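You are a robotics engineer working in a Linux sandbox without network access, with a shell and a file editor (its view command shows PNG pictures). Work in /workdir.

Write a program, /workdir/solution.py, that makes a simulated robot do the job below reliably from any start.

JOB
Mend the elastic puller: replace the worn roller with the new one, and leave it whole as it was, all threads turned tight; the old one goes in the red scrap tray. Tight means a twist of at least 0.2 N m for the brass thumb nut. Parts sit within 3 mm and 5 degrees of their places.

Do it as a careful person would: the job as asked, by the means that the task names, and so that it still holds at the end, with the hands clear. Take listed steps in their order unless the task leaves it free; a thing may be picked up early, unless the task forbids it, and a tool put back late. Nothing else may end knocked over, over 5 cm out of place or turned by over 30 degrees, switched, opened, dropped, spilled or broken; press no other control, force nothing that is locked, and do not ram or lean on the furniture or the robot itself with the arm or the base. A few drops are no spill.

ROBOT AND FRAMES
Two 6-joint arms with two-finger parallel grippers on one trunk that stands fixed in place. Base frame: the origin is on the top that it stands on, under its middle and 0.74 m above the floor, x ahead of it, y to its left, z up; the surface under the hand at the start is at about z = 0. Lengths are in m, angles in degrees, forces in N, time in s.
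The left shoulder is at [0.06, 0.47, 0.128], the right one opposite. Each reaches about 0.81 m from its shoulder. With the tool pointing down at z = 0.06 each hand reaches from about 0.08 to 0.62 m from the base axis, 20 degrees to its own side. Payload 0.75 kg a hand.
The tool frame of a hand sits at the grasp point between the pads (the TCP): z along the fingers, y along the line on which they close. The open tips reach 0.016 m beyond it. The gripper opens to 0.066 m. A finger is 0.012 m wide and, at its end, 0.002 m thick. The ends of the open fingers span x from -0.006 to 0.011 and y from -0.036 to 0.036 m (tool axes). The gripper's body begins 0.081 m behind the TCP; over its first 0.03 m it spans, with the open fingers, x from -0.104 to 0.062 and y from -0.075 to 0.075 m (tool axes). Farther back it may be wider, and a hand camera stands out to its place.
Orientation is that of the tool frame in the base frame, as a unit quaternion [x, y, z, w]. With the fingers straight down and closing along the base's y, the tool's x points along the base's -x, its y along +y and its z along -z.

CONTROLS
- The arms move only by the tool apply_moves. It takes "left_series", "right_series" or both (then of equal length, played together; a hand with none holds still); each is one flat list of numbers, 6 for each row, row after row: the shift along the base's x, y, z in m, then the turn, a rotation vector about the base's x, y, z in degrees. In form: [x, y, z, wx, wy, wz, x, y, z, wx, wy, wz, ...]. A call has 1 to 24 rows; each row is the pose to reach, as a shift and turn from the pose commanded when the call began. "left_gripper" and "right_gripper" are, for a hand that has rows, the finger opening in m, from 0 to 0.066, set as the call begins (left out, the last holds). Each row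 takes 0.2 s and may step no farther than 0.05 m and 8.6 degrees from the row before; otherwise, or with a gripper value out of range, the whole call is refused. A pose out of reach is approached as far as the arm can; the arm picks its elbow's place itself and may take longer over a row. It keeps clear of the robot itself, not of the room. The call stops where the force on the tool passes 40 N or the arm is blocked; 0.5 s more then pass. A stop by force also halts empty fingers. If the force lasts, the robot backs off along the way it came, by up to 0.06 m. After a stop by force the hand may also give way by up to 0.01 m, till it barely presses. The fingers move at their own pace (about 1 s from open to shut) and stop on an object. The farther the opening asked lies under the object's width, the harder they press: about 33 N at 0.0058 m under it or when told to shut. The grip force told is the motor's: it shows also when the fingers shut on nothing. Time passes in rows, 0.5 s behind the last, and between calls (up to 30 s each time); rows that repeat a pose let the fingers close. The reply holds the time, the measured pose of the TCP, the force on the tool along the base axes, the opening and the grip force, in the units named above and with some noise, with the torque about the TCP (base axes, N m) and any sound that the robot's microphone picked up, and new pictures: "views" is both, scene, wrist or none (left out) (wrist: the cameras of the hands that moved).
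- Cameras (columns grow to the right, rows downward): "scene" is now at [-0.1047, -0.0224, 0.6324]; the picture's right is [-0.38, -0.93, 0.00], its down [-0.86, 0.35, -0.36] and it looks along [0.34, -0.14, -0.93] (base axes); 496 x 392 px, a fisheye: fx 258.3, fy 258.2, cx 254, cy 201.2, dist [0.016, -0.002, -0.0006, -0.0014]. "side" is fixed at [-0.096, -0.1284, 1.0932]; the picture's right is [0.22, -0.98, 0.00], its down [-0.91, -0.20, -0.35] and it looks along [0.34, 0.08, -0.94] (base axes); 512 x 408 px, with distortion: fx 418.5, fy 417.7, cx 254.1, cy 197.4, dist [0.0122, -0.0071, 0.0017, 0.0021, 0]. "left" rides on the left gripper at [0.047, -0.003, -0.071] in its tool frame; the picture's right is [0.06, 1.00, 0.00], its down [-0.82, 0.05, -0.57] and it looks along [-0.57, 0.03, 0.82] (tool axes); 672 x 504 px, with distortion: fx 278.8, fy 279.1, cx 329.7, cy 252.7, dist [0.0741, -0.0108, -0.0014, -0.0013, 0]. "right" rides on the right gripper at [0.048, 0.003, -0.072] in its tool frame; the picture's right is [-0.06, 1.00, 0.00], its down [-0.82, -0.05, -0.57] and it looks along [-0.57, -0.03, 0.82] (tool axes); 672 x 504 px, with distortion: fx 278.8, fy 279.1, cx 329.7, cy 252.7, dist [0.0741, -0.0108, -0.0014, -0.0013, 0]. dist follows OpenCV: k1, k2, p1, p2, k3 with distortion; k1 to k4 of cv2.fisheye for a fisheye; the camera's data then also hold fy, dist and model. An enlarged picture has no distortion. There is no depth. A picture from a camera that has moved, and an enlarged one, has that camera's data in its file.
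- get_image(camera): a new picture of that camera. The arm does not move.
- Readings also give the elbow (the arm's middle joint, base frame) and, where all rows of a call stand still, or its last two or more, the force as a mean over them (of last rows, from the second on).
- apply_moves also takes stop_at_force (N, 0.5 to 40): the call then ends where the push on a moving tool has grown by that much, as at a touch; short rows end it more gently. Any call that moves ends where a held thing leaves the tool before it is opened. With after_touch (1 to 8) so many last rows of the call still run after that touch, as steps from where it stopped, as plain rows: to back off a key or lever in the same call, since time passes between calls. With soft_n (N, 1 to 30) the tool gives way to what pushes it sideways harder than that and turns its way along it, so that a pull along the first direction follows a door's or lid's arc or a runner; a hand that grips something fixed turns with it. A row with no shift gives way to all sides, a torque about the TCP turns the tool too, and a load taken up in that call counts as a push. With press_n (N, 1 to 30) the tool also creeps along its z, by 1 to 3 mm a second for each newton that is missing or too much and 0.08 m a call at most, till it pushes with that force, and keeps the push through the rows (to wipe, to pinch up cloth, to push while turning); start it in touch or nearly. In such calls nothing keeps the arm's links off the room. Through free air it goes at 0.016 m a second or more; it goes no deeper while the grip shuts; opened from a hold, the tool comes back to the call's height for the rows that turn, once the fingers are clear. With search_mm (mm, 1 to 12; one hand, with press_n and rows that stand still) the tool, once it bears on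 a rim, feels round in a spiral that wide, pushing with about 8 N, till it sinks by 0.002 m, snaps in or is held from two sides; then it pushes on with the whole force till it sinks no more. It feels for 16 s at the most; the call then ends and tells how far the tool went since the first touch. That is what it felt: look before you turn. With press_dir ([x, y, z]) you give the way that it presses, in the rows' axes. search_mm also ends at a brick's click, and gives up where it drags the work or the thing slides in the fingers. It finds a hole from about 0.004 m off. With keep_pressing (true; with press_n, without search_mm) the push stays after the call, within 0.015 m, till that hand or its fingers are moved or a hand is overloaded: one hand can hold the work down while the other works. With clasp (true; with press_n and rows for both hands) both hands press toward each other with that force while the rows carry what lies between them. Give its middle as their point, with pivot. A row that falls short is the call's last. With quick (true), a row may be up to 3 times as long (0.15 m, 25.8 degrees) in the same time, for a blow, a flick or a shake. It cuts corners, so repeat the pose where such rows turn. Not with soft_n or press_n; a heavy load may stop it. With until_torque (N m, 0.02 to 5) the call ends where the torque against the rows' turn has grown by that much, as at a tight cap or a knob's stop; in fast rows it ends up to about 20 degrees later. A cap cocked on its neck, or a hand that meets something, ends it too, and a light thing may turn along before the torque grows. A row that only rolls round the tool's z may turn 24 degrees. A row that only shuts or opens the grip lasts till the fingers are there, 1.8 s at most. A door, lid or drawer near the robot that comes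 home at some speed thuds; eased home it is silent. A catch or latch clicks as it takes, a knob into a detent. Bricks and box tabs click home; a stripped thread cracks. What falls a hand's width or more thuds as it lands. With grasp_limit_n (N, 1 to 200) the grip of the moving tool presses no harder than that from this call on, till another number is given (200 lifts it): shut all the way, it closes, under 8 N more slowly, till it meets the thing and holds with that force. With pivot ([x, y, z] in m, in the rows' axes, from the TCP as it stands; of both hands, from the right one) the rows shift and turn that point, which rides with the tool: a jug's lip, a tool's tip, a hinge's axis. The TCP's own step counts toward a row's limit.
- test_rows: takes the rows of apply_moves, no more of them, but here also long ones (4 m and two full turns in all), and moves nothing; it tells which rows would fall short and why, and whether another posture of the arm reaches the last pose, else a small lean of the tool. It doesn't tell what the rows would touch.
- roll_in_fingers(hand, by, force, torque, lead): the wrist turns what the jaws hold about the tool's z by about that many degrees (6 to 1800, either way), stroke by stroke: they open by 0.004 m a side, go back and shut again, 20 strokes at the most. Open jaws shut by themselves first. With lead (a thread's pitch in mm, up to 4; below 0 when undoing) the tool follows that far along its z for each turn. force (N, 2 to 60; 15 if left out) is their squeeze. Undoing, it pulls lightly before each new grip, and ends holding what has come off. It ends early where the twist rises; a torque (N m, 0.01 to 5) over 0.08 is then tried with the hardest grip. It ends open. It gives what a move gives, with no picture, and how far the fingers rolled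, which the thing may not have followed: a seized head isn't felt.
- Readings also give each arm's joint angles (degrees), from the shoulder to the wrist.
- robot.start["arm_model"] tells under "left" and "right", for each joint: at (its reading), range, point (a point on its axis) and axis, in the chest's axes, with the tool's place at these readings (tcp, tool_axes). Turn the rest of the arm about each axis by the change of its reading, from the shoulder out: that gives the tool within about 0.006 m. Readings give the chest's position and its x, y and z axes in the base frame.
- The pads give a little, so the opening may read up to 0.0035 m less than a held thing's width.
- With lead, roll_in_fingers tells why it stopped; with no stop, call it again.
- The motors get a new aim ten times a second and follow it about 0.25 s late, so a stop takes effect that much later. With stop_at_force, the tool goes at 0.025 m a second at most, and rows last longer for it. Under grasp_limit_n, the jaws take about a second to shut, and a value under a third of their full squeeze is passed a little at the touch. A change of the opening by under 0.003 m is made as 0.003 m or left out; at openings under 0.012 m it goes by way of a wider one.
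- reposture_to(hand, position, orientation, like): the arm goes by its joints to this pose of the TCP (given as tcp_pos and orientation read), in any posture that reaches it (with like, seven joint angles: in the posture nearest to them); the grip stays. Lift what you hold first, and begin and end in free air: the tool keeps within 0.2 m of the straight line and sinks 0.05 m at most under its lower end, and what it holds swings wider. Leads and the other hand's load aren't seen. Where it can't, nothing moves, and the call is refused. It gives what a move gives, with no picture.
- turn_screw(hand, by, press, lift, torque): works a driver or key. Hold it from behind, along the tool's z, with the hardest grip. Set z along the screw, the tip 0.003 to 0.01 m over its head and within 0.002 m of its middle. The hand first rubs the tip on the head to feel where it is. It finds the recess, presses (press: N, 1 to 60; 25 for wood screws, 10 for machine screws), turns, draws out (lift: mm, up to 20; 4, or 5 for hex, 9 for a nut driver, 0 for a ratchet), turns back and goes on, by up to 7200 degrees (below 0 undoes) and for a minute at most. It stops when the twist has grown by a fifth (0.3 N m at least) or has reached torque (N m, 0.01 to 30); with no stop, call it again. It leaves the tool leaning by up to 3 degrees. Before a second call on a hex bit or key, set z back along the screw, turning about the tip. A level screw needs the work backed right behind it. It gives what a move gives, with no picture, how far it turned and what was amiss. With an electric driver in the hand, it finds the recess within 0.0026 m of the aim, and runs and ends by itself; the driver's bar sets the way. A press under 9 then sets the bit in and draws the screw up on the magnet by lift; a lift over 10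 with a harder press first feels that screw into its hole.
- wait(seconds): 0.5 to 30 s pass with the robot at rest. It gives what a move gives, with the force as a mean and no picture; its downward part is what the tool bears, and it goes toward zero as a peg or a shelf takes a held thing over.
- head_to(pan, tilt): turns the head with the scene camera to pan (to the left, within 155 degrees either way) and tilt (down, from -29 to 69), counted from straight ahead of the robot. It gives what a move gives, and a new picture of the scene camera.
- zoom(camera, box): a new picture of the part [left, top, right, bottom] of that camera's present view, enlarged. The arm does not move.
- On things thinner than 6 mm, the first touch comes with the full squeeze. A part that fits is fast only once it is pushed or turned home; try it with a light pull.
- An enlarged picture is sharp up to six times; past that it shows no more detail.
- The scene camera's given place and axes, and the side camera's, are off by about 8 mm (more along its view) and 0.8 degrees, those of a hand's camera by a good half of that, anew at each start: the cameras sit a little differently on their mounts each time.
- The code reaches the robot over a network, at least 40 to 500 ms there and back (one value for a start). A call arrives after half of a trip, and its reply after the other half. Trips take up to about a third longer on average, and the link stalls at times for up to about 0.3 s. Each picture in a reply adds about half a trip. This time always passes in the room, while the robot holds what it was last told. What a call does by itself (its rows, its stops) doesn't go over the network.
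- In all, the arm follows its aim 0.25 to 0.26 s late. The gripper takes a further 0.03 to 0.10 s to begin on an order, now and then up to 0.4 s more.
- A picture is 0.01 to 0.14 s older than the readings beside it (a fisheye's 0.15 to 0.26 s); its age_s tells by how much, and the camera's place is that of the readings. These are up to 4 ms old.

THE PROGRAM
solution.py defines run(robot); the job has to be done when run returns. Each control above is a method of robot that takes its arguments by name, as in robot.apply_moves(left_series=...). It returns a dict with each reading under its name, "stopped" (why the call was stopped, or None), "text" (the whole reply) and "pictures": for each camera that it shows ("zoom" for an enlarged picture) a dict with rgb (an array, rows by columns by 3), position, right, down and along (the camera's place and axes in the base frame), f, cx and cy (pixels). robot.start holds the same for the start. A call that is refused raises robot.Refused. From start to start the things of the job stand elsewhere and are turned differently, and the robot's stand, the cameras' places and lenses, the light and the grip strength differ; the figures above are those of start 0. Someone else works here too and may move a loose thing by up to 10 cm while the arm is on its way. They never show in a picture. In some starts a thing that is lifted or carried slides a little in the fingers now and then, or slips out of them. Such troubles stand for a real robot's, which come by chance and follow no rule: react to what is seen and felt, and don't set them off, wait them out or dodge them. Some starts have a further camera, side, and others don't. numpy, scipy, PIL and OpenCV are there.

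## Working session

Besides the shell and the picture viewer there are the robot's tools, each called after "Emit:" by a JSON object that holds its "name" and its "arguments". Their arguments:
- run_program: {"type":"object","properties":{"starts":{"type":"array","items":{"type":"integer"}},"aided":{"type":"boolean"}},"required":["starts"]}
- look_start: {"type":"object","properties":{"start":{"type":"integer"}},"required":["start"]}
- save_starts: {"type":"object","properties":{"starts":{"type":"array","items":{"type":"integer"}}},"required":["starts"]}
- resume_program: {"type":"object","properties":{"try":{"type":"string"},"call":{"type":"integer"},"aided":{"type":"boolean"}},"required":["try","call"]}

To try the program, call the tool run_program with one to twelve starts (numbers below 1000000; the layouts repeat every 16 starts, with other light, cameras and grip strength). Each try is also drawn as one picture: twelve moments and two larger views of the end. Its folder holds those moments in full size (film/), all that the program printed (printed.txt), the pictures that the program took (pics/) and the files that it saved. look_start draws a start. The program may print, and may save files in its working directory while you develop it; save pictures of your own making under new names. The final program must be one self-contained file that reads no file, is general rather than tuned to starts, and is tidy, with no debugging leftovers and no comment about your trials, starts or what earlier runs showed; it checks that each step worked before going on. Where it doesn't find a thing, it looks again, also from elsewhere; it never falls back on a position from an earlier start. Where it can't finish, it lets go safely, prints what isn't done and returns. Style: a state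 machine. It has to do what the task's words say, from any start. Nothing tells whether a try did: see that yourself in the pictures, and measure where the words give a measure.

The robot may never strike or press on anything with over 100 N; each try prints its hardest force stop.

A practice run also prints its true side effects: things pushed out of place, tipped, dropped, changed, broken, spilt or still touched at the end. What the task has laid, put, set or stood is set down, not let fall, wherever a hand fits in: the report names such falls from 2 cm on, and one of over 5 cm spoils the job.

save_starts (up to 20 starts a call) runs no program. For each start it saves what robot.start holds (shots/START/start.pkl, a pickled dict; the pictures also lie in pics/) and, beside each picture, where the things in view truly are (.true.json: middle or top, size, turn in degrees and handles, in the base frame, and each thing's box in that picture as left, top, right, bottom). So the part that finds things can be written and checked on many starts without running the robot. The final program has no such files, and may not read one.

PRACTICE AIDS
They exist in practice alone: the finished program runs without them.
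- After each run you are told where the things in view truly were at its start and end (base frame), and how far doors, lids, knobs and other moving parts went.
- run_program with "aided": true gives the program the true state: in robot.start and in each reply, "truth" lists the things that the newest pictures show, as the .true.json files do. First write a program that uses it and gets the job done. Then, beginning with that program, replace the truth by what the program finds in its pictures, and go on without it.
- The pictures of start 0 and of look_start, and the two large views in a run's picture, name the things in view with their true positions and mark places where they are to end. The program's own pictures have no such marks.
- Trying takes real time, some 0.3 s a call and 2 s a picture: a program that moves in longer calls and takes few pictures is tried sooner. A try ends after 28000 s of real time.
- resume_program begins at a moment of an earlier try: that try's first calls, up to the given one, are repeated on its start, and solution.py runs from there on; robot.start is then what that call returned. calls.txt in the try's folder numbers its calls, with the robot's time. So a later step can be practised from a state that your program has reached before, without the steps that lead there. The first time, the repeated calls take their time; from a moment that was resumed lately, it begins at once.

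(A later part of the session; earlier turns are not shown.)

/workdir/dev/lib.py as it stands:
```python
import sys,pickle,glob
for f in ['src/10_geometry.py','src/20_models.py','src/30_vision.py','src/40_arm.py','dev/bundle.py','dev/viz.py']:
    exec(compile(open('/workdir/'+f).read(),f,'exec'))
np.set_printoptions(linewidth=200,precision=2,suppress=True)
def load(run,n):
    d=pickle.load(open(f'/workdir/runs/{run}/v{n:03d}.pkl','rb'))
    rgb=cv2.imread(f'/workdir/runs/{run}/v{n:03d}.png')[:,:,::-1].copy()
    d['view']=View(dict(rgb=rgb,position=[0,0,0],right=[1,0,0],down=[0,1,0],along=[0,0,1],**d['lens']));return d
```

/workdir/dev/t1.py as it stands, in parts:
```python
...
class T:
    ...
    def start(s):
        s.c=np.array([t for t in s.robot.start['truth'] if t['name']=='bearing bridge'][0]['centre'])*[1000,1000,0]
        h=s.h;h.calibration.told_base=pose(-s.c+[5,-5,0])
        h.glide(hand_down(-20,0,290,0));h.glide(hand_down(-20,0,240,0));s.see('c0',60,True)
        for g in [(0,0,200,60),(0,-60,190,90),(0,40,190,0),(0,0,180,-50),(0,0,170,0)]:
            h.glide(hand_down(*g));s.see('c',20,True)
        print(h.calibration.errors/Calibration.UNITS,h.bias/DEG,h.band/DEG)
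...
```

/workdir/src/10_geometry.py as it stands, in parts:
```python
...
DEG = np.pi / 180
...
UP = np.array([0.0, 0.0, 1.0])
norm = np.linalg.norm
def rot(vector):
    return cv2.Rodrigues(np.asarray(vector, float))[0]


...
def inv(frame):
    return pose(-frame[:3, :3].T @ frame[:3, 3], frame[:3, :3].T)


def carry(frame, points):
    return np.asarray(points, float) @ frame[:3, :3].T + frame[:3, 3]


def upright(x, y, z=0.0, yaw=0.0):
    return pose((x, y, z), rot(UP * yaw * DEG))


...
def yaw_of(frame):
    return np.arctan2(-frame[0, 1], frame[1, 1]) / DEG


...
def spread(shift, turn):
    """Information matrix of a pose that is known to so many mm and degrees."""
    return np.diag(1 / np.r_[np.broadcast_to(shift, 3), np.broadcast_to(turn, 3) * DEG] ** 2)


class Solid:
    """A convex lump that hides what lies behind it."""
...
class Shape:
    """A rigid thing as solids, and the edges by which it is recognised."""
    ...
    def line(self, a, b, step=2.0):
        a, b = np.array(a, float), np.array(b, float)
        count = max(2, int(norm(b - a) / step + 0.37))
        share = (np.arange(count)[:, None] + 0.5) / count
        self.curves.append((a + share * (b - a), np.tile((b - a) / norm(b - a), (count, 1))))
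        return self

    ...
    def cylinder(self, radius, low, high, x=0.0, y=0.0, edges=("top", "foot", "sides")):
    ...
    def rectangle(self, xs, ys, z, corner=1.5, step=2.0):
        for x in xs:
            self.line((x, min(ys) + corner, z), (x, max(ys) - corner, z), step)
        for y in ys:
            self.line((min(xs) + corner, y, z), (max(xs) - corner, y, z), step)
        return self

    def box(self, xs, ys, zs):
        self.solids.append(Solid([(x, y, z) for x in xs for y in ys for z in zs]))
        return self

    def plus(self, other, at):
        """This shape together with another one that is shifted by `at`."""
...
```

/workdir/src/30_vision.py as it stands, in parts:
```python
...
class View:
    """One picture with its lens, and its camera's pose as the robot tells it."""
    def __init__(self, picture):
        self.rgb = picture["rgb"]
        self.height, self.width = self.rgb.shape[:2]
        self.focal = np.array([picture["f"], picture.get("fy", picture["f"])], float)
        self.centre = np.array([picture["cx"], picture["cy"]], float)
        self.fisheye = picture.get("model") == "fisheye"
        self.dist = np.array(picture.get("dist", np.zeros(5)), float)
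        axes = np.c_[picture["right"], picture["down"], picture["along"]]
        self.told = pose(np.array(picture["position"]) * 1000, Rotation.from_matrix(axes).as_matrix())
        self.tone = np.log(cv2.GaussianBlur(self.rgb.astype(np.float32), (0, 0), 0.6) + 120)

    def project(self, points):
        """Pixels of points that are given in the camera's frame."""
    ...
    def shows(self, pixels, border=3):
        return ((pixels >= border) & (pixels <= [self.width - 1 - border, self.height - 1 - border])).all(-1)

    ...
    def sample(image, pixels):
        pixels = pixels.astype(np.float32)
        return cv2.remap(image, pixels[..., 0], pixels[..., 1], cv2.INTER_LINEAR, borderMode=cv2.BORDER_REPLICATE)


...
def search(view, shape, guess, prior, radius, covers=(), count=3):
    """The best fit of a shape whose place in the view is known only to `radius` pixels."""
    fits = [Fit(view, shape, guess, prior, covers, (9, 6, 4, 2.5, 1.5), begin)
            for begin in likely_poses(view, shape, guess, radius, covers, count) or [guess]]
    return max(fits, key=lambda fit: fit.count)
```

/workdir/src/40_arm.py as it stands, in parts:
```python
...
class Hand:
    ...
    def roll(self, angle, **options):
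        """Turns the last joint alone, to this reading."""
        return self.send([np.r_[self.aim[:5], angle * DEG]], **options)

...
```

View /tmp/m.png

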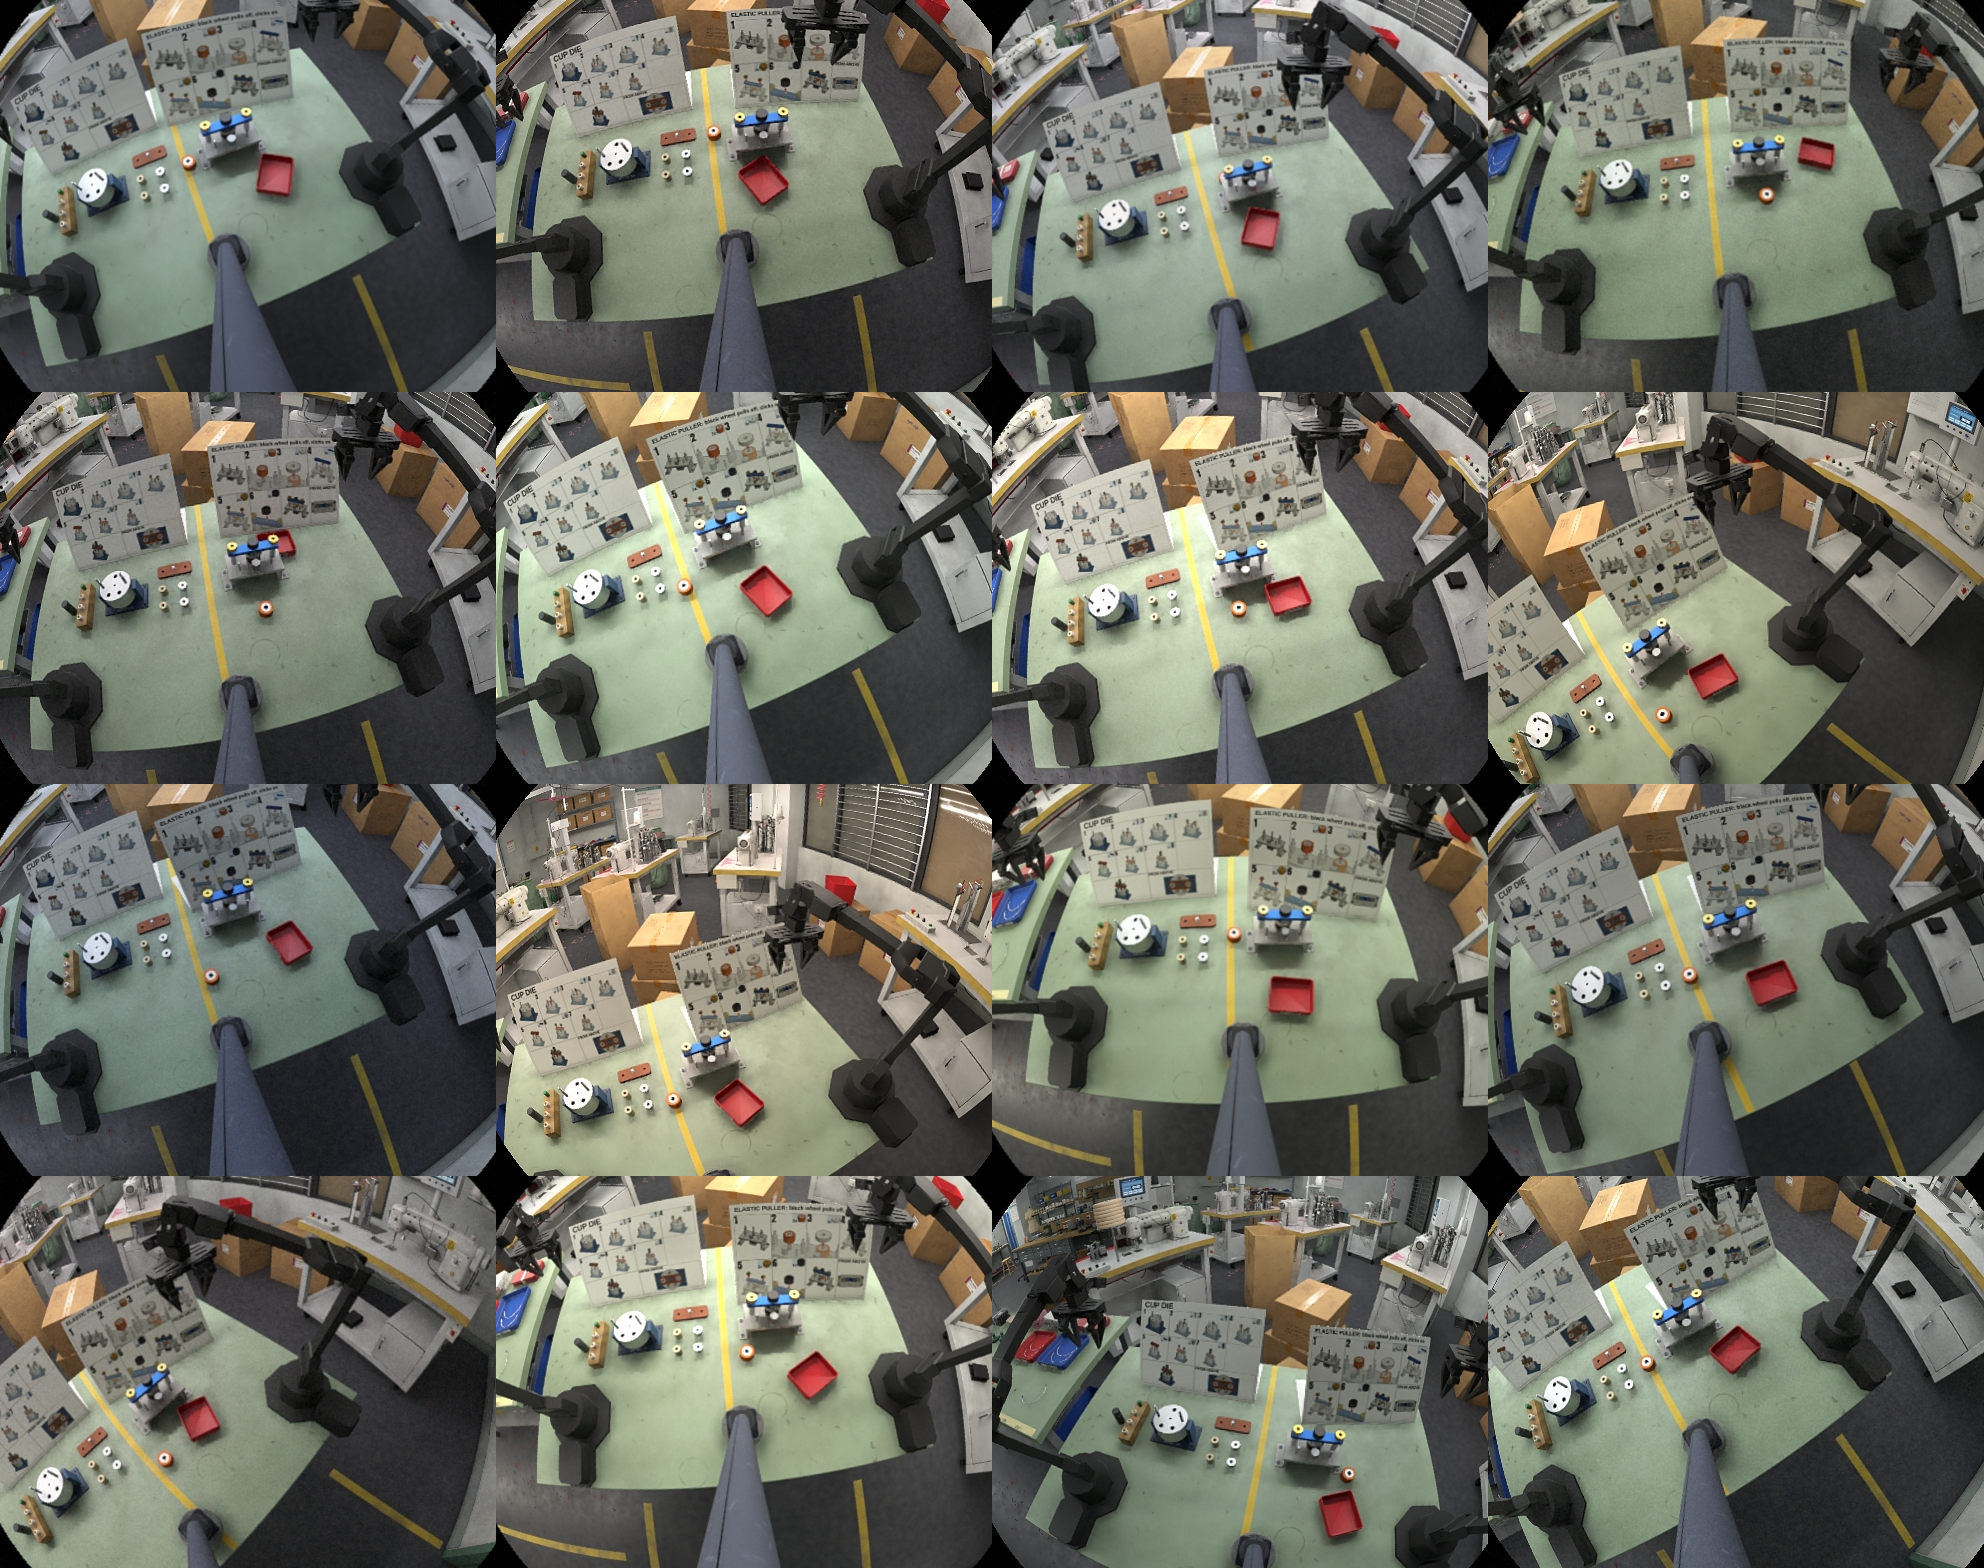

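```bash
cd /workdir; cat > src/20_models.py <<'EOF'
# ---------------------------------------------------------------- the things, as they are made
# The world's frame is the puller's own: origin on the bench under the shaft, y along the bridge,
# the idler on the -x side. A loose thing has its origin in the middle of its underside.

STUD_Y, STUD_TOP, SHAFT_TOP, PLATE_TOP, PULLER_TOP = 54.0, 124.1, 130.0, 63.5, 137.0
TRAY_FLOOR = 4.0
TIP = 16.0
WIDE_OPEN = 66.0


def frame_shape():
    shape, xs, ys, feet, square = Shape(), (-51.55, 33.6), (-75.25, 75.25), (-46.0, 28.0), (-5.0, 5.0)
    shape.box(xs, ys, (54.4, PLATE_TOP)).rectangle(xs, ys, PLATE_TOP, 3, 2.5).rectangle(xs, ys, 54.4, 3, 3)
    shape.cylinder(10.9, PLATE_TOP, 89.9, -33.0, edges=["top"]).cylinder(8.0, PLATE_TOP, 65.3, edges=["top"])
    shape.box(square, square, (65.3, 89.1)).rectangle(square, square, 89.1, 0.8, 1.5)
    shape.cylinder(3.9, 91.0, SHAFT_TOP - 1.5, edges=["sides"]).cylinder(2.83, SHAFT_TOP - 1.5, SHAFT_TOP, edges=["top"])
    for side in (-1, 1):
        shape.cylinder(2.65, PLATE_TOP, 94.0, -28.3, side * 44.0, edges=["top", "sides"])
        shape.cylinder(7.83, PLATE_TOP, 106.0, 0, side * STUD_Y, edges=["top", "sides"])
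        shape.cylinder(3.82, 106.0, STUD_TOP - 1, 0, side * STUD_Y, edges=["sides"])
        shape.cylinder(3.02, STUD_TOP - 1, STUD_TOP, 0, side * STUD_Y, edges=["top"])
        shape.box(feet, (side * 68, side * 75.25), (0, 54.4)).box(feet, (side * 68, side * 94.1), (0, 4))
        shape.line((feet[0] + 2, side * 94.1, 4), (feet[1] - 2, side * 94.1, 4), 4)
        for x in feet:
            shape.line((x, side * 80, 4), (x, side * 93, 4), 4)
        for x in (-36.6, 16.0):
            shape.cylinder(5.0, 4, 9.7, x, side * 84.3, edges=[]).ring(2.15, 9.7, x, side * 84.3)
    return shape


def wheel_shape():
    return Shape().cylinder(14.86, 0, 16.5).cylinder(13.5, 16.5, 18, edges=["top"])


def nut_shape():
    shape = Shape().cylinder(7.5, 0, 8.2, edges=["foot", "sides"]).cylinder(12.67, 8.2, 17.7, edges=["foot", "sides"])
    return shape.cylinder(12.5, 17.7, 18, edges=["top"]).ring(4.46, 18)


def bridge_shape():
    shape, xs, ys = Shape(), (-13, 13), (-68, 68)
    shape.box(xs, ys, (0, 10)).rectangle(xs, ys, 10, 7).rectangle(xs, ys, 0, 7)
    return shape.ring(4.36, 10).ring(4.23, 10, 0, STUD_Y).ring(4.23, 10, 0, -STUD_Y)


def flange_shape():
    shape = Shape().cylinder(23.0, 0.4, 11.3, edges=["foot", "sides"])
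    return shape.cylinder(22.6, 11.3, 12, edges=["top"]).ring(4.5, 12)


def roller_shape(radius, edges):
    shape, bore = Shape().cylinder(radius, 0.5, 25.3, edges=edges), (-5.2, 5.2)
    return shape.cylinder(19.45, 25.3, 26, edges=["top"]).ring(13.15, 26).rectangle(bore, bore, 26, 0.8, 1.0)


def tray_shape():
    shape, xs, ys = Shape(), (-54.7, 54.7), (-45.0, 45.0)
    shape.box(xs, ys, (0, TRAY_FLOOR)).rectangle(xs, ys, 30, 8, 3).rectangle(xs, ys, 0, 8, 4)
    for side in (-1, 1):
        shape.box((side * 52, side * 54.7), ys, (0, 30)).box(xs, (side * 42.3, side * 45), (0, 30))
    return shape


def finger_shape(width):
    shape = Shape()
    for side in (-1, 1):
        def at(x, y, z):
            return x, side * (width / 2 + y), z
        shape.line(at(7.6, -0.07, TIP), at(-0.2, -0.07, TIP), 0.5)
        shape.line(at(-1.18, -0.07, TIP), at(-21.61, 5.58, -40), 1.7)
        shape.line(at(8.59, 1.91, TIP), at(14.71, 14.72, -14), 1.2)
    return shape


def finger_corners(width, side):
    tip = [(-1.2, 0, TIP), (8.6, 0, TIP), (8.6, 2, TIP), (-1.2, 2, TIP)]
    root = [(-29, 7, -60), (21, 7, -60), (24, 34, -60), (-29, 34, -60)]
    return np.array([(x, side * (width / 2 + y), z) for x, y, z in tip + root])


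def finger_bulk(width):
    """What the fingers and their rail hide from the hand's camera."""
    shape = Shape().box((-33, 33), (-75, 75), (-90, -62))
    for side in (-1, 1):
        shape.solids.append(Solid(finger_corners(width, side)))
        shape.box((-29, 22), (side * (width / 2 + 16), side * 90), (-62, -20))
    return shape


def hand_points(width):
    """Points on the skin of the fingers, the rail, the housing and the camera, in the tool's frame."""
    points = []
    for side in (-1, 1):
        corners = finger_corners(width, side)
        for share in (0, 0.06, 0.13, 0.22, 0.33, 0.45, 0.6, 0.8, 1):
            ring = corners[:4] + share * (corners[4:] - corners[:4])
            points += [*ring, *(ring + np.roll(ring, 1, 0)) / 2]
    for xs, ys, zs in (((-33, 33), (-75, 75), [-81]), ((-104, -45), (-28, 28), [-81, -125]), ((38, 62), (-12, 14), [-65])):
        xs, ys = (np.linspace(a, b, int((b - a) / 12) + 2) for a, b in (xs, ys))
        points += [(x, y, z) for x in xs for y in ys for z in zs]
    return np.array(points)


class Thing:
    """Something loose. `pose` is where it was last seen, or None; it looks the same when turned by `period`."""

    def __init__(self, name, shape, colour, half, height, period):
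        self.name, self.shape, self.colour = name, shape, colour
        self.half, self.height, self.period = np.broadcast_to(half, 2), height, period
        self.pose = None


class Part(Thing):
    """A part of the puller. It is gripped with the TCP at `grasp`; `home` is its place, on a pin that ends at `pin_top`."""

    def __init__(self, name, shape, colour, half, height, period, grasp, home, pin_top):
        super().__init__(name, shape, colour, half, height, period)
        self.grasp, self.home, self.pin_top = grasp, upright(*home), pin_top
        self.width = 2 * self.half[0]
        self.fitted = True


def make_parts():
    """The wheel, two nuts, the bridge, the flange, the worn roller and the new one."""
    parts = [Part("hand wheel", wheel_shape(), "black", 14.9, 18, 0, (2.0, 18), (0, 0, 119), SHAFT_TOP)]
    for name, y in (("right thumb nut", -STUD_Y), ("left thumb nut", STUD_Y)):
        parts.append(Part(name, nut_shape(), "yellow", 12.7, 18, 0, (0.0, 23), (0, y, 116), STUD_TOP))
    parts.append(Part("bridge", bridge_shape(), "blue", (13, 68), 10, 180, (3.0, 18), (0, 0, 106), SHAFT_TOP))
    parts.append(Part("flange", flange_shape(), "white", 23, 12, 0, (2.5, 18), (0, 0, 92), SHAFT_TOP))
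    parts.append(Part("worn roller", roller_shape(19.45, ["foot"]), "brown", 19.5, 26, 90, (2.0, 28), (0, 0, 66), SHAFT_TOP))
    parts.append(Part("new roller", roller_shape(19.95, ["foot", "sides"]), "orange", 20, 26, 90, (2.0, 28), (0, 0, 66), SHAFT_TOP))
    parts[-1].fitted = False
    return parts


EOF
cat > dev/c1.py <<'EOF'
exec(open('/workdir/dev/lib.py').read())
import json
def tint(v,bench):
    l=np.log(cv2.GaussianBlur(v.rgb.astype(np.float32),(0,0),.7)+8)-np.log(bench+8)
    return np.dstack([l[...,0]-l[...,1],l[...,2]-l[...,1],l[...,1]])
for s in range(16):
    st=pickle.load(open(f'/workdir/shots/{s}/start.pkl','rb'));v=View(st['pictures']['scene'])
    T={}
    for f in glob.glob(f'/workdir/shots/{s}/pics/*.true.json'):
        for t in json.load(open(f))['things']:
            if 'centre' in t: T[t['name']]=t
    P=np.array([(x,y,0) for x in range(80,350,10) for y in range(-350,60,10)]);px=v.project(carry(inv(v.told),P));px=px[v.shows(px)]
    bench=np.median(v.sample(v.rgb,px[None])[0],0);t=tint(v,bench)
    c=np.array(T['bearing bridge']['centre'])*1000
    px=v.project(carry(inv(v.told),[c]))[0].astype(int);w=t[px[1]-25:px[1]+25,px[0]-40:px[0]+40].reshape(-1,3)
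    r=View(st['pictures']['right']);
    print(s,bench,'blue',np.median(w[np.argsort(w[:,0]-w[:,1])[:100]],0),'yel',np.median(w[np.argsort(w[:,1])[:30]],0),'right',np.median(r.rgb[20:100,250:400].reshape(-1,3),0))
d=load('013_start3',26);v=d['view']
EOF
python3 dev/c1.py
```

```text
0 [139. 149. 132.] blue [-0.47  0.58 -0.11] yel [ 0.1  -0.3   0.25] right [130. 148. 134.]
1 [145. 152. 128.] blue [-0.47  0.61 -0.02] yel [ 0.12 -0.32 -0.02] right [141. 150. 130.]
2 [152. 164. 146.] blue [-0.38  0.53 -0.63] yel [ 0.16 -0.35  0.23] right [128. 148. 132.]
3 [139. 154. 128.] blue [-0.43  0.59 -0.01] yel [ 0.15 -0.31  0.17] right [139. 156. 130.]
4 [136. 148. 130.] blue [-0.44  0.57 -0.46] yel [ 0.2  -0.45 -0.2 ] right [143. 159. 139.]
5 [188. 200. 170.] blue [-0.4   0.53 -0.76] yel [ 0.11 -0.15 -0.49] right [163. 174. 145.]
6 [189. 197. 166.] blue [-0.38  0.52 -0.7 ] yel [ 0.04 -0.18  0.22] right [151. 162. 140.]
7 [161. 164. 131.] blue [-0.48  0.6   0.02] yel [ 0.15 -0.44  0.28] right [151. 159. 125.]
8 [115. 130. 121.] blue [-0.47  0.6  -0.08] yel [ 0.16 -0.47  0.23] right [121. 139. 124.]
9 [169. 168. 136.] blue [-0.43  0.54  0.01] yel [ 0.08 -0.24  0.29] right [173. 184. 146.]
10 [158. 169. 138.] blue [-0.45  0.57 -0.05] yel [ 0.12 -0.16 -0.32] right [148. 166. 140.]
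11 [134. 142. 122.] blue [-0.5   0.61 -0.03] yel [ 0.11 -0.39  0.09] right [141. 153. 130.]
12 [144. 151. 129.] blue [-0.44  0.58 -0.06] yel [ 0.1  -0.28  0.06] right [133. 147. 127.]
13 [186. 190. 154.] blue [-0.46  0.55 -0.15] yel [ 0.07 -0.18 -0.02] right [135. 144. 121.]
14 [126. 139. 117.] blue [-0.49  0.63 -0.  ] yel [ 0.16 -0.47  0.18] right [128. 145. 122.]
15 [145. 154. 131.] blue [-0.51  0.6   0.01] yel [ 0.11 -0.28  0.  ] right [165. 170. 137.]
```

```bash
cd /workdir; cat > dev/c2.py <<'EOF'
exec(open('/workdir/dev/lib.py').read())
st=pickle.load(open(f'/workdir/shots/0/start.pkl','rb'));a=st['pictures']['scene']['rgb'];b=cv2.imread('shots/0/pics/000_scene.png')[:,:,::-1]
print(a.shape,a.dtype,np.abs(a.astype(int)-b).max(),a[220,300],b[220,300],a[127,215],a[124,205])
v=load('013_start3',26)['view']
for n,p in dict(bench=(200,100),bench2=(600,300),shadow=(430,90),orange=(430,160),blue=(590,130),plate=(280,150),leaflet=(60,200),finger=(100,280),tape=(250,295)).items(): print(n,v.rgb[p[1]-1:p[1]+2,p[0]-1:p[0]+2].reshape(-1,3).mean(0))
EOF
python3 dev/c2.py
```

```text
(392, 496, 3) uint8 0 [123 140 125] [123 140 125] [ 90 163 255] [121 110  40]
bench [155.   171.56 150.22]
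bench2 [34.67 35.89 32.44]
shadow [54.   59.89 48.  ]
orange [134.89  72.    33.56]
blue [ 9.67 29.56 53.  ]
plate [171.22 174.89 167.89]
leaflet [85.33 89.56 78.22]
finger [16.56 18.   13.78]
tape [203.89 178.89  70.78]
```

```bash
cd /workdir; python3 - <<'EOF'
import re
s=open('src/30_vision.py').read()
s=s.replace('''        self.tone = np.log(cv2.GaussianBlur(self.rgb.astype(np.float32), (0, 0), 0.6) + 120)
''','''        self.smooth = cv2.GaussianBlur(self.rgb.astype(np.float32), (0, 0), 0.6)
        self.tone = np.log(self.smooth + 120)
''')
open('src/30_vision.py','w').write(s)
EOF
cat > src/45_spot.py <<'EOF'
def level_grid(xs, ys, z, cell):
    """Points of a level grid; its rows run along x and its columns along y."""
    x, y = np.meshgrid(np.arange(*xs, cell), np.arange(*ys, cell), indexing="ij")
    return np.dstack([x, y, 0 * x + z]).astype(float)


def footprint(half, yaw, cell, size, square):
    """A centred mask of a disc, or of a rectangle turned by yaw."""
    points = level_grid((-size * cell, size * cell + 0.1), (-size * cell, size * cell + 0.1), 0, cell) @ rot(UP * yaw * DEG)
    inside = (np.abs(points[..., :2]) <= half).all(2) if square else norm(points, axis=2) <= half[0]
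    return inside.astype(np.float32)


def likely_places(score, cell, half, yaws, square, count):
    """Where a score map is high within a footprint and low round it: a list of (merit, row, column, yaw)."""
    half = np.array(half, float)
    size, merits = int((norm(half) + 14) / cell), []
    for yaw in yaws:
        inner = footprint(half, yaw, cell, size, square)
        outer = footprint(half + 13, yaw, cell, size, square) - footprint(half + 5, yaw, cell, size, square)
        merits.append(cv2.filter2D(score, -1, inner / inner.sum() - 0.6 * outer / outer.sum(), borderType=cv2.BORDER_CONSTANT))
    best, turn, places = np.max(merits, 0), np.argmax(merits, 0), []
    for _ in range(count):
        _, merit, _, (column, row) = cv2.minMaxLoc(best)
        places.append((merit, row, column, yaws[turn[row, column]]))
        cv2.circle(best, (column, row), int(half.max() / cell) + 2, -1, -1)
    return places


def puller_guesses(view):
    """Poses in the base frame where a view shows something like the puller's blue bridge."""
    grid = level_grid((60, 600), (-500, 300), 113, 3)
    pixels = view.project(carry(inv(view.told), grid.reshape(-1, 3))).reshape(*grid.shape[:2], 2)
    colours = view.sample(view.smooth, pixels) + 20
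    blue = ((np.log(colours[..., 2] / colours[..., 0]) - 0.3) / 0.5).clip(0, 1) * view.shows(pixels)
    places = likely_places(blue.astype(np.float32), 3, (13, 45), np.arange(-90, 90, 6), True, 3)
    return [upright(*grid[row, column, :2], 0, yaw) for merit, row, column, yaw in places if merit > 0.15]


EOF
cat > dev/c3.py <<'EOF'
exec(open('/workdir/dev/lib.py').read());exec(open('/workdir/src/45_spot.py').read())
import json,time
S=frame_shape()
for p in make_parts()[:6]: S=S.plus(p.shape,p.home[:3,3])
for s in range(16):
    st=pickle.load(open(f'/workdir/shots/{s}/start.pkl','rb'));v=View(st['pictures']['scene'])
    T={}
    for f in glob.glob(f'/workdir/shots/{s}/pics/*.true.json'):
        for t in json.load(open(f))['things']:
            if 'centre' in t: T[t['name']]=t
    c=np.array(T['bearing bridge']['centre'])*1000;t=time.time()
    G=puller_guesses(v)
    out=[]
    for g in G:
        for flip in (0,180):
            f=search(v,S,inv(v.told)@g@upright(0,0,0,flip),spread([15,15,8],[1,1,6]),6);w=v.told@f.seen
            out.append((w[:2,3]-c[:2],round(yaw_of(w)),round(float(f.share),2)))
    print(s,[(g[:2,3]-c[:2],round(yaw_of(g))) for g in G],out,round(time.time()-t,1))
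EOF
python3 dev/c3.py
```

```text
0 [(array([11., -6.]), 0), (array([ 8., 45.]), 6), (array([  8., -57.]), -6)] [(array([14.11, -2.87]), 0, 0.72), (array([ 6.87, -2.8 ]), -178, 0.62), (array([21.07, 47.32]), 1, 0.4), (array([12.65, 52.58]), -180, 0.39), (array([ 16.5 , -57.49]), -6, 0.29), (array([ 15.49, -58.95]), -170, 0.36)] 2.2
1 [(array([20., -6.]), 0), (array([ 17., -57.]), -6), (array([17., 45.]), 6)] [(array([14.41, -2.58]), 0, 0.8), (array([11.24, -2.12]), -180, 0.71), (array([ 20.23, -62.21]), -4, 0.37), (array([ 28.68, -61.3 ]), -166, 0.37), (array([18.71, 30.5 ]), 11, 0.39), (array([26.12, 52.54]), -178, 0.46)] 2.2
2 [(array([  3., -22.]), 6), (array([ 0., 29.]), 6), (array([  0., -73.]), -6)] [(array([  7.52, -20.62]), -1, 0.76), (array([ -2.1 , -19.18]), -177, 0.58), (array([ 4.79, 14.43]), 10, 0.35), (array([15.99, 35.35]), -178, 0.42), (array([  5.96, -76.39]), -4, 0.33), (array([-11.24, -44.88]), 167, 0.34)] 2.2
3 [(array([-3., -6.]), 0), (array([-6., 45.]), 6), (array([ -6., -57.]), -12)] [(array([-5.63, -1.86]), 0, 0.76), (array([-7.59, -0.48]), -180, 0.68), (array([ 4.54, 13.67]), 0, 0.35), (array([ 4.44, 54.41]), -177, 0.38), (array([  8.29, -60.81]), -7, 0.41), (array([  4.69, -61.22]), 175, 0.42)] 2.3
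4 [(array([ 6., -6.]), 0), (array([ 3., 45.]), 6), (array([  3., -57.]), -6)] [(array([-1.67, -3.12]), 0, 0.81), (array([-1.29, -2.59]), -179, 0.74), (array([ 2.73, 58.66]), 16, 0.38), (array([ 8.9 , 53.78]), 177, 0.41), (array([ 21.81, -62.72]), -3, 0.44), (array([-10.45, -58.64]), 170, 0.41)] 2.5
5 [(array([-10.,   3.]), 6), (array([-10.,  57.]), 6), (array([ -4., -48.]), 6)] [(array([-6.21,  5.85]), 1, 0.77), (array([-6.97,  6.43]), -178, 0.69), (array([-33.88,  59.09]), 5, 0.38), (array([-13.16,  38.28]), -176, 0.35), (array([-10.5, -14.6]), 10, 0.38), (array([  0.01, -24.55]), -175, 0.37)] 2.5
6 [(array([ -1., -18.]), 0), (array([-4., 33.]), 6), (array([ -4., -69.]), -6)] [(array([  4.16, -14.76]), 0, 0.77), (array([  3.79, -14.68]), -180, 0.68), (array([ 4.56, 44.  ]), 10, 0.37), (array([-20.37,  18.45]), -177, 0.37), (array([  1.34, -72.38]), -6, 0.34), (array([-15.45, -54.68]), 172, 0.32)] 2.5
7 [(array([  5., -12.]), 0), (array([ 2., 39.]), 6), (array([  2., -63.]), -6)] [(array([  6.92, -13.07]), -2, 0.81), (array([  1.8 , -13.23]), -180, 0.72), (array([ 3.71, 42.16]), 9, 0.38), (array([-9.79, 18.05]), -174, 0.37), (array([  3.62, -64.06]), -8, 0.34), (array([  2.67, -39.19]), 177, 0.36)] 2.3
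8 [(array([12.,  0.]), 0), (array([ 9., 51.]), 6), (array([  9., -51.]), -12)] [(array([12.8 ,  3.54]), 1, 0.77), (array([9.08, 3.21]), -177, 0.67), (array([ 0.61, 35.  ]), 2, 0.39), (array([11.11, 55.76]), 180, 0.4), (array([  7.35, -52.14]), -13, 0.33), (array([ 11.34, -51.62]), -179, 0.37)] 2.3
9 [(array([ 6., -6.]), 6), (array([ 3., 45.]), 6), (array([  3., -57.]), -6)] [(array([ 5.35, -4.41]), 1, 0.79), (array([ 0.53, -5.15]), -175, 0.6), (array([-13.32,  49.16]), 6, 0.37), (array([-19.81,  48.49]), -171, 0.36), (array([ 10.77, -31.4 ]), -2, 0.36), (array([  7.79, -33.37]), 178, 0.37)] 2.3
10 [(array([-7.,  0.]), 0), (array([-10., -51.]), -6), (array([-10.,  51.]), 6)] [(array([-9.51,  2.85]), 0, 0.76), (array([-10.4,   3.6]), 180, 0.68), (array([ -7.24, -57.18]), -3, 0.39), (array([-10.26, -50.57]), 175, 0.31), (array([-11.55,  58.92]), 9, 0.39), (array([-25.44,  33.3 ]), -176, 0.4)] 2.3
11 [(array([16.,  2.]), 0), (array([13., 56.]), 6), (array([ 13., -49.]), -6)] [(array([8.79, 9.12]), 0, 0.76), (array([7.3 , 9.14]), 180, 0.66), (array([15.58, 64.57]), 5, 0.44), (array([10.34, 63.17]), -172, 0.32), (array([ 17.14, -51.37]), -1, 0.39), (array([ 12.68, -25.29]), -178, 0.33)] 2.3
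12 [(array([ 9., -4.]), 0), (array([ 6., 47.]), 6), (array([ 12., -55.]), 6)] [(array([ 9.55, -2.06]), 1, 0.76), (array([ 9.51, -1.88]), -180, 0.67), (array([12.92, 54.63]), 11, 0.37), (array([23.17, 55.95]), 173, 0.32), (array([ 24.22, -25.89]), 8, 0.33), (array([ 15.21, -59.4 ]), -169, 0.35)] 2.3
13 [(array([8., 6.]), 6), (array([ 5., 57.]), 6), (array([  5., -45.]), -6)] [(array([16.89,  7.17]), 1, 0.77), (array([7.8 , 7.08]), -174, 0.56), (array([ 5.56, 61.6 ]), 7, 0.41), (array([-7.14, 37.63]), -172, 0.35), (array([ 14.93, -48.48]), -8, 0.39), (array([  9.93, -45.15]), 173, 0.36)] 2.2
14 [(array([ 8., 18.]), 0), (array([ 5., 69.]), 6), (array([ 11., -33.]), 6)] [(array([ 7.47, 23.52]), 0, 0.74), (array([ 1.98, 24.41]), -179, 0.65), (array([ 8.03, 79.27]), 7, 0.38), (array([-17.66,  55.71]), -175, 0.38), (array([ 12.8 , -32.43]), -1, 0.4), (array([ 23.93, -32.61]), -160, 0.35)] 2.2
15 [(array([ 8., -6.]), 0), (array([ 5., 45.]), 6), (array([  5., -57.]), -6)] [(array([ 5.82, -3.64]), 0, 0.8), (array([ 0.69, -3.61]), -180, 0.71), (array([19.57, 46.48]), 5, 0.42), (array([ 6.12, 51.13]), -174, 0.4), (array([  9.1 , -31.18]), -2, 0.39), (array([  6.8 , -31.03]), 178, 0.41)] 2.3
```

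```bash
cd /workdir; df -h . | tail -1; du -sh runs; ls runs/013_start3/pics | head -8; ls runs/013_start3/pics | wc -l; grep -n get_image runs/013_start3/calls.txt | sed -n '48,54p'; python3 -c "
import pickle;s=pickle.load(open('shots/3/start.pkl','rb'));print(s.keys());print(s['text'][:1500])"
```

```text
/dev/vda        252G  1.7G   80G   3% /
261M	runs
334_right.json
334_right.png
336_right.json
336_right.png
338_right.json
338_right.png
348_right.json
348_right.png
98
323:323 477.4 s get_image
328:328 485.6 s get_image
330:330 487.9 s get_image
333:333 490.9 s get_image
334:334 491.0 s get_image
337:337 496.4 s get_image
339:339 498.2 s get_image
dict_keys(['stopped', 'text', 'clock', 'left_tcp_pos', 'left_orientation', 'left_ft_force', 'left_torque', 'left_width', 'left_finger_force', 'left_joint angles', 'left_elbow', 'right_tcp_pos', 'right_orientation', 'right_ft_force', 'right_torque', 'right_width', 'right_finger_force', 'right_joint angles', 'right_elbow', 'chest position', 'chest axes', 'head pan, tilt', 'pictures', 'arm_model'])
clock: 0.0
left_tcp_pos: [0.3964, 0.4712, 0.2802]
left_orientation: [0.001, 1.0, 0.0, -0.009]
left_ft_force: [-1.3, -0.1, -0.5]
left_torque: [0.01, 0.01, 0.01]
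left_width: 0.0659
left_finger_force: 0.1
left_joint angles: [-0.2, -3.0, 0.0, 83.6, 0.0, 100.4, -0.3]
left_elbow: [0.104, 0.47, 0.431]
right_tcp_pos: [0.3685, -0.4655, 0.2864]
right_orientation: [0.0, 1.0, 0.0, -0.01]
right_ft_force: [-0.7, -0.1, -0.8]
right_torque: [0.01, 0.0, 0.04]
right_width: 0.0659
right_finger_force: 0.1
right_joint angles: [0.8, -8.0, 0.0, 87.9, 0.0, 101.2, 0.8]
right_elbow: [0.0769, -0.47, 0.4329]
chest position: [-0.0, -0.0002, 0.128]
chest axes: [[1.0, -0.0004, 0.0], [0.0004, 1.0, 0.0], [0.0, 0.0, 1.0]]
head pan, tilt: [-7.8, 62.0]
```

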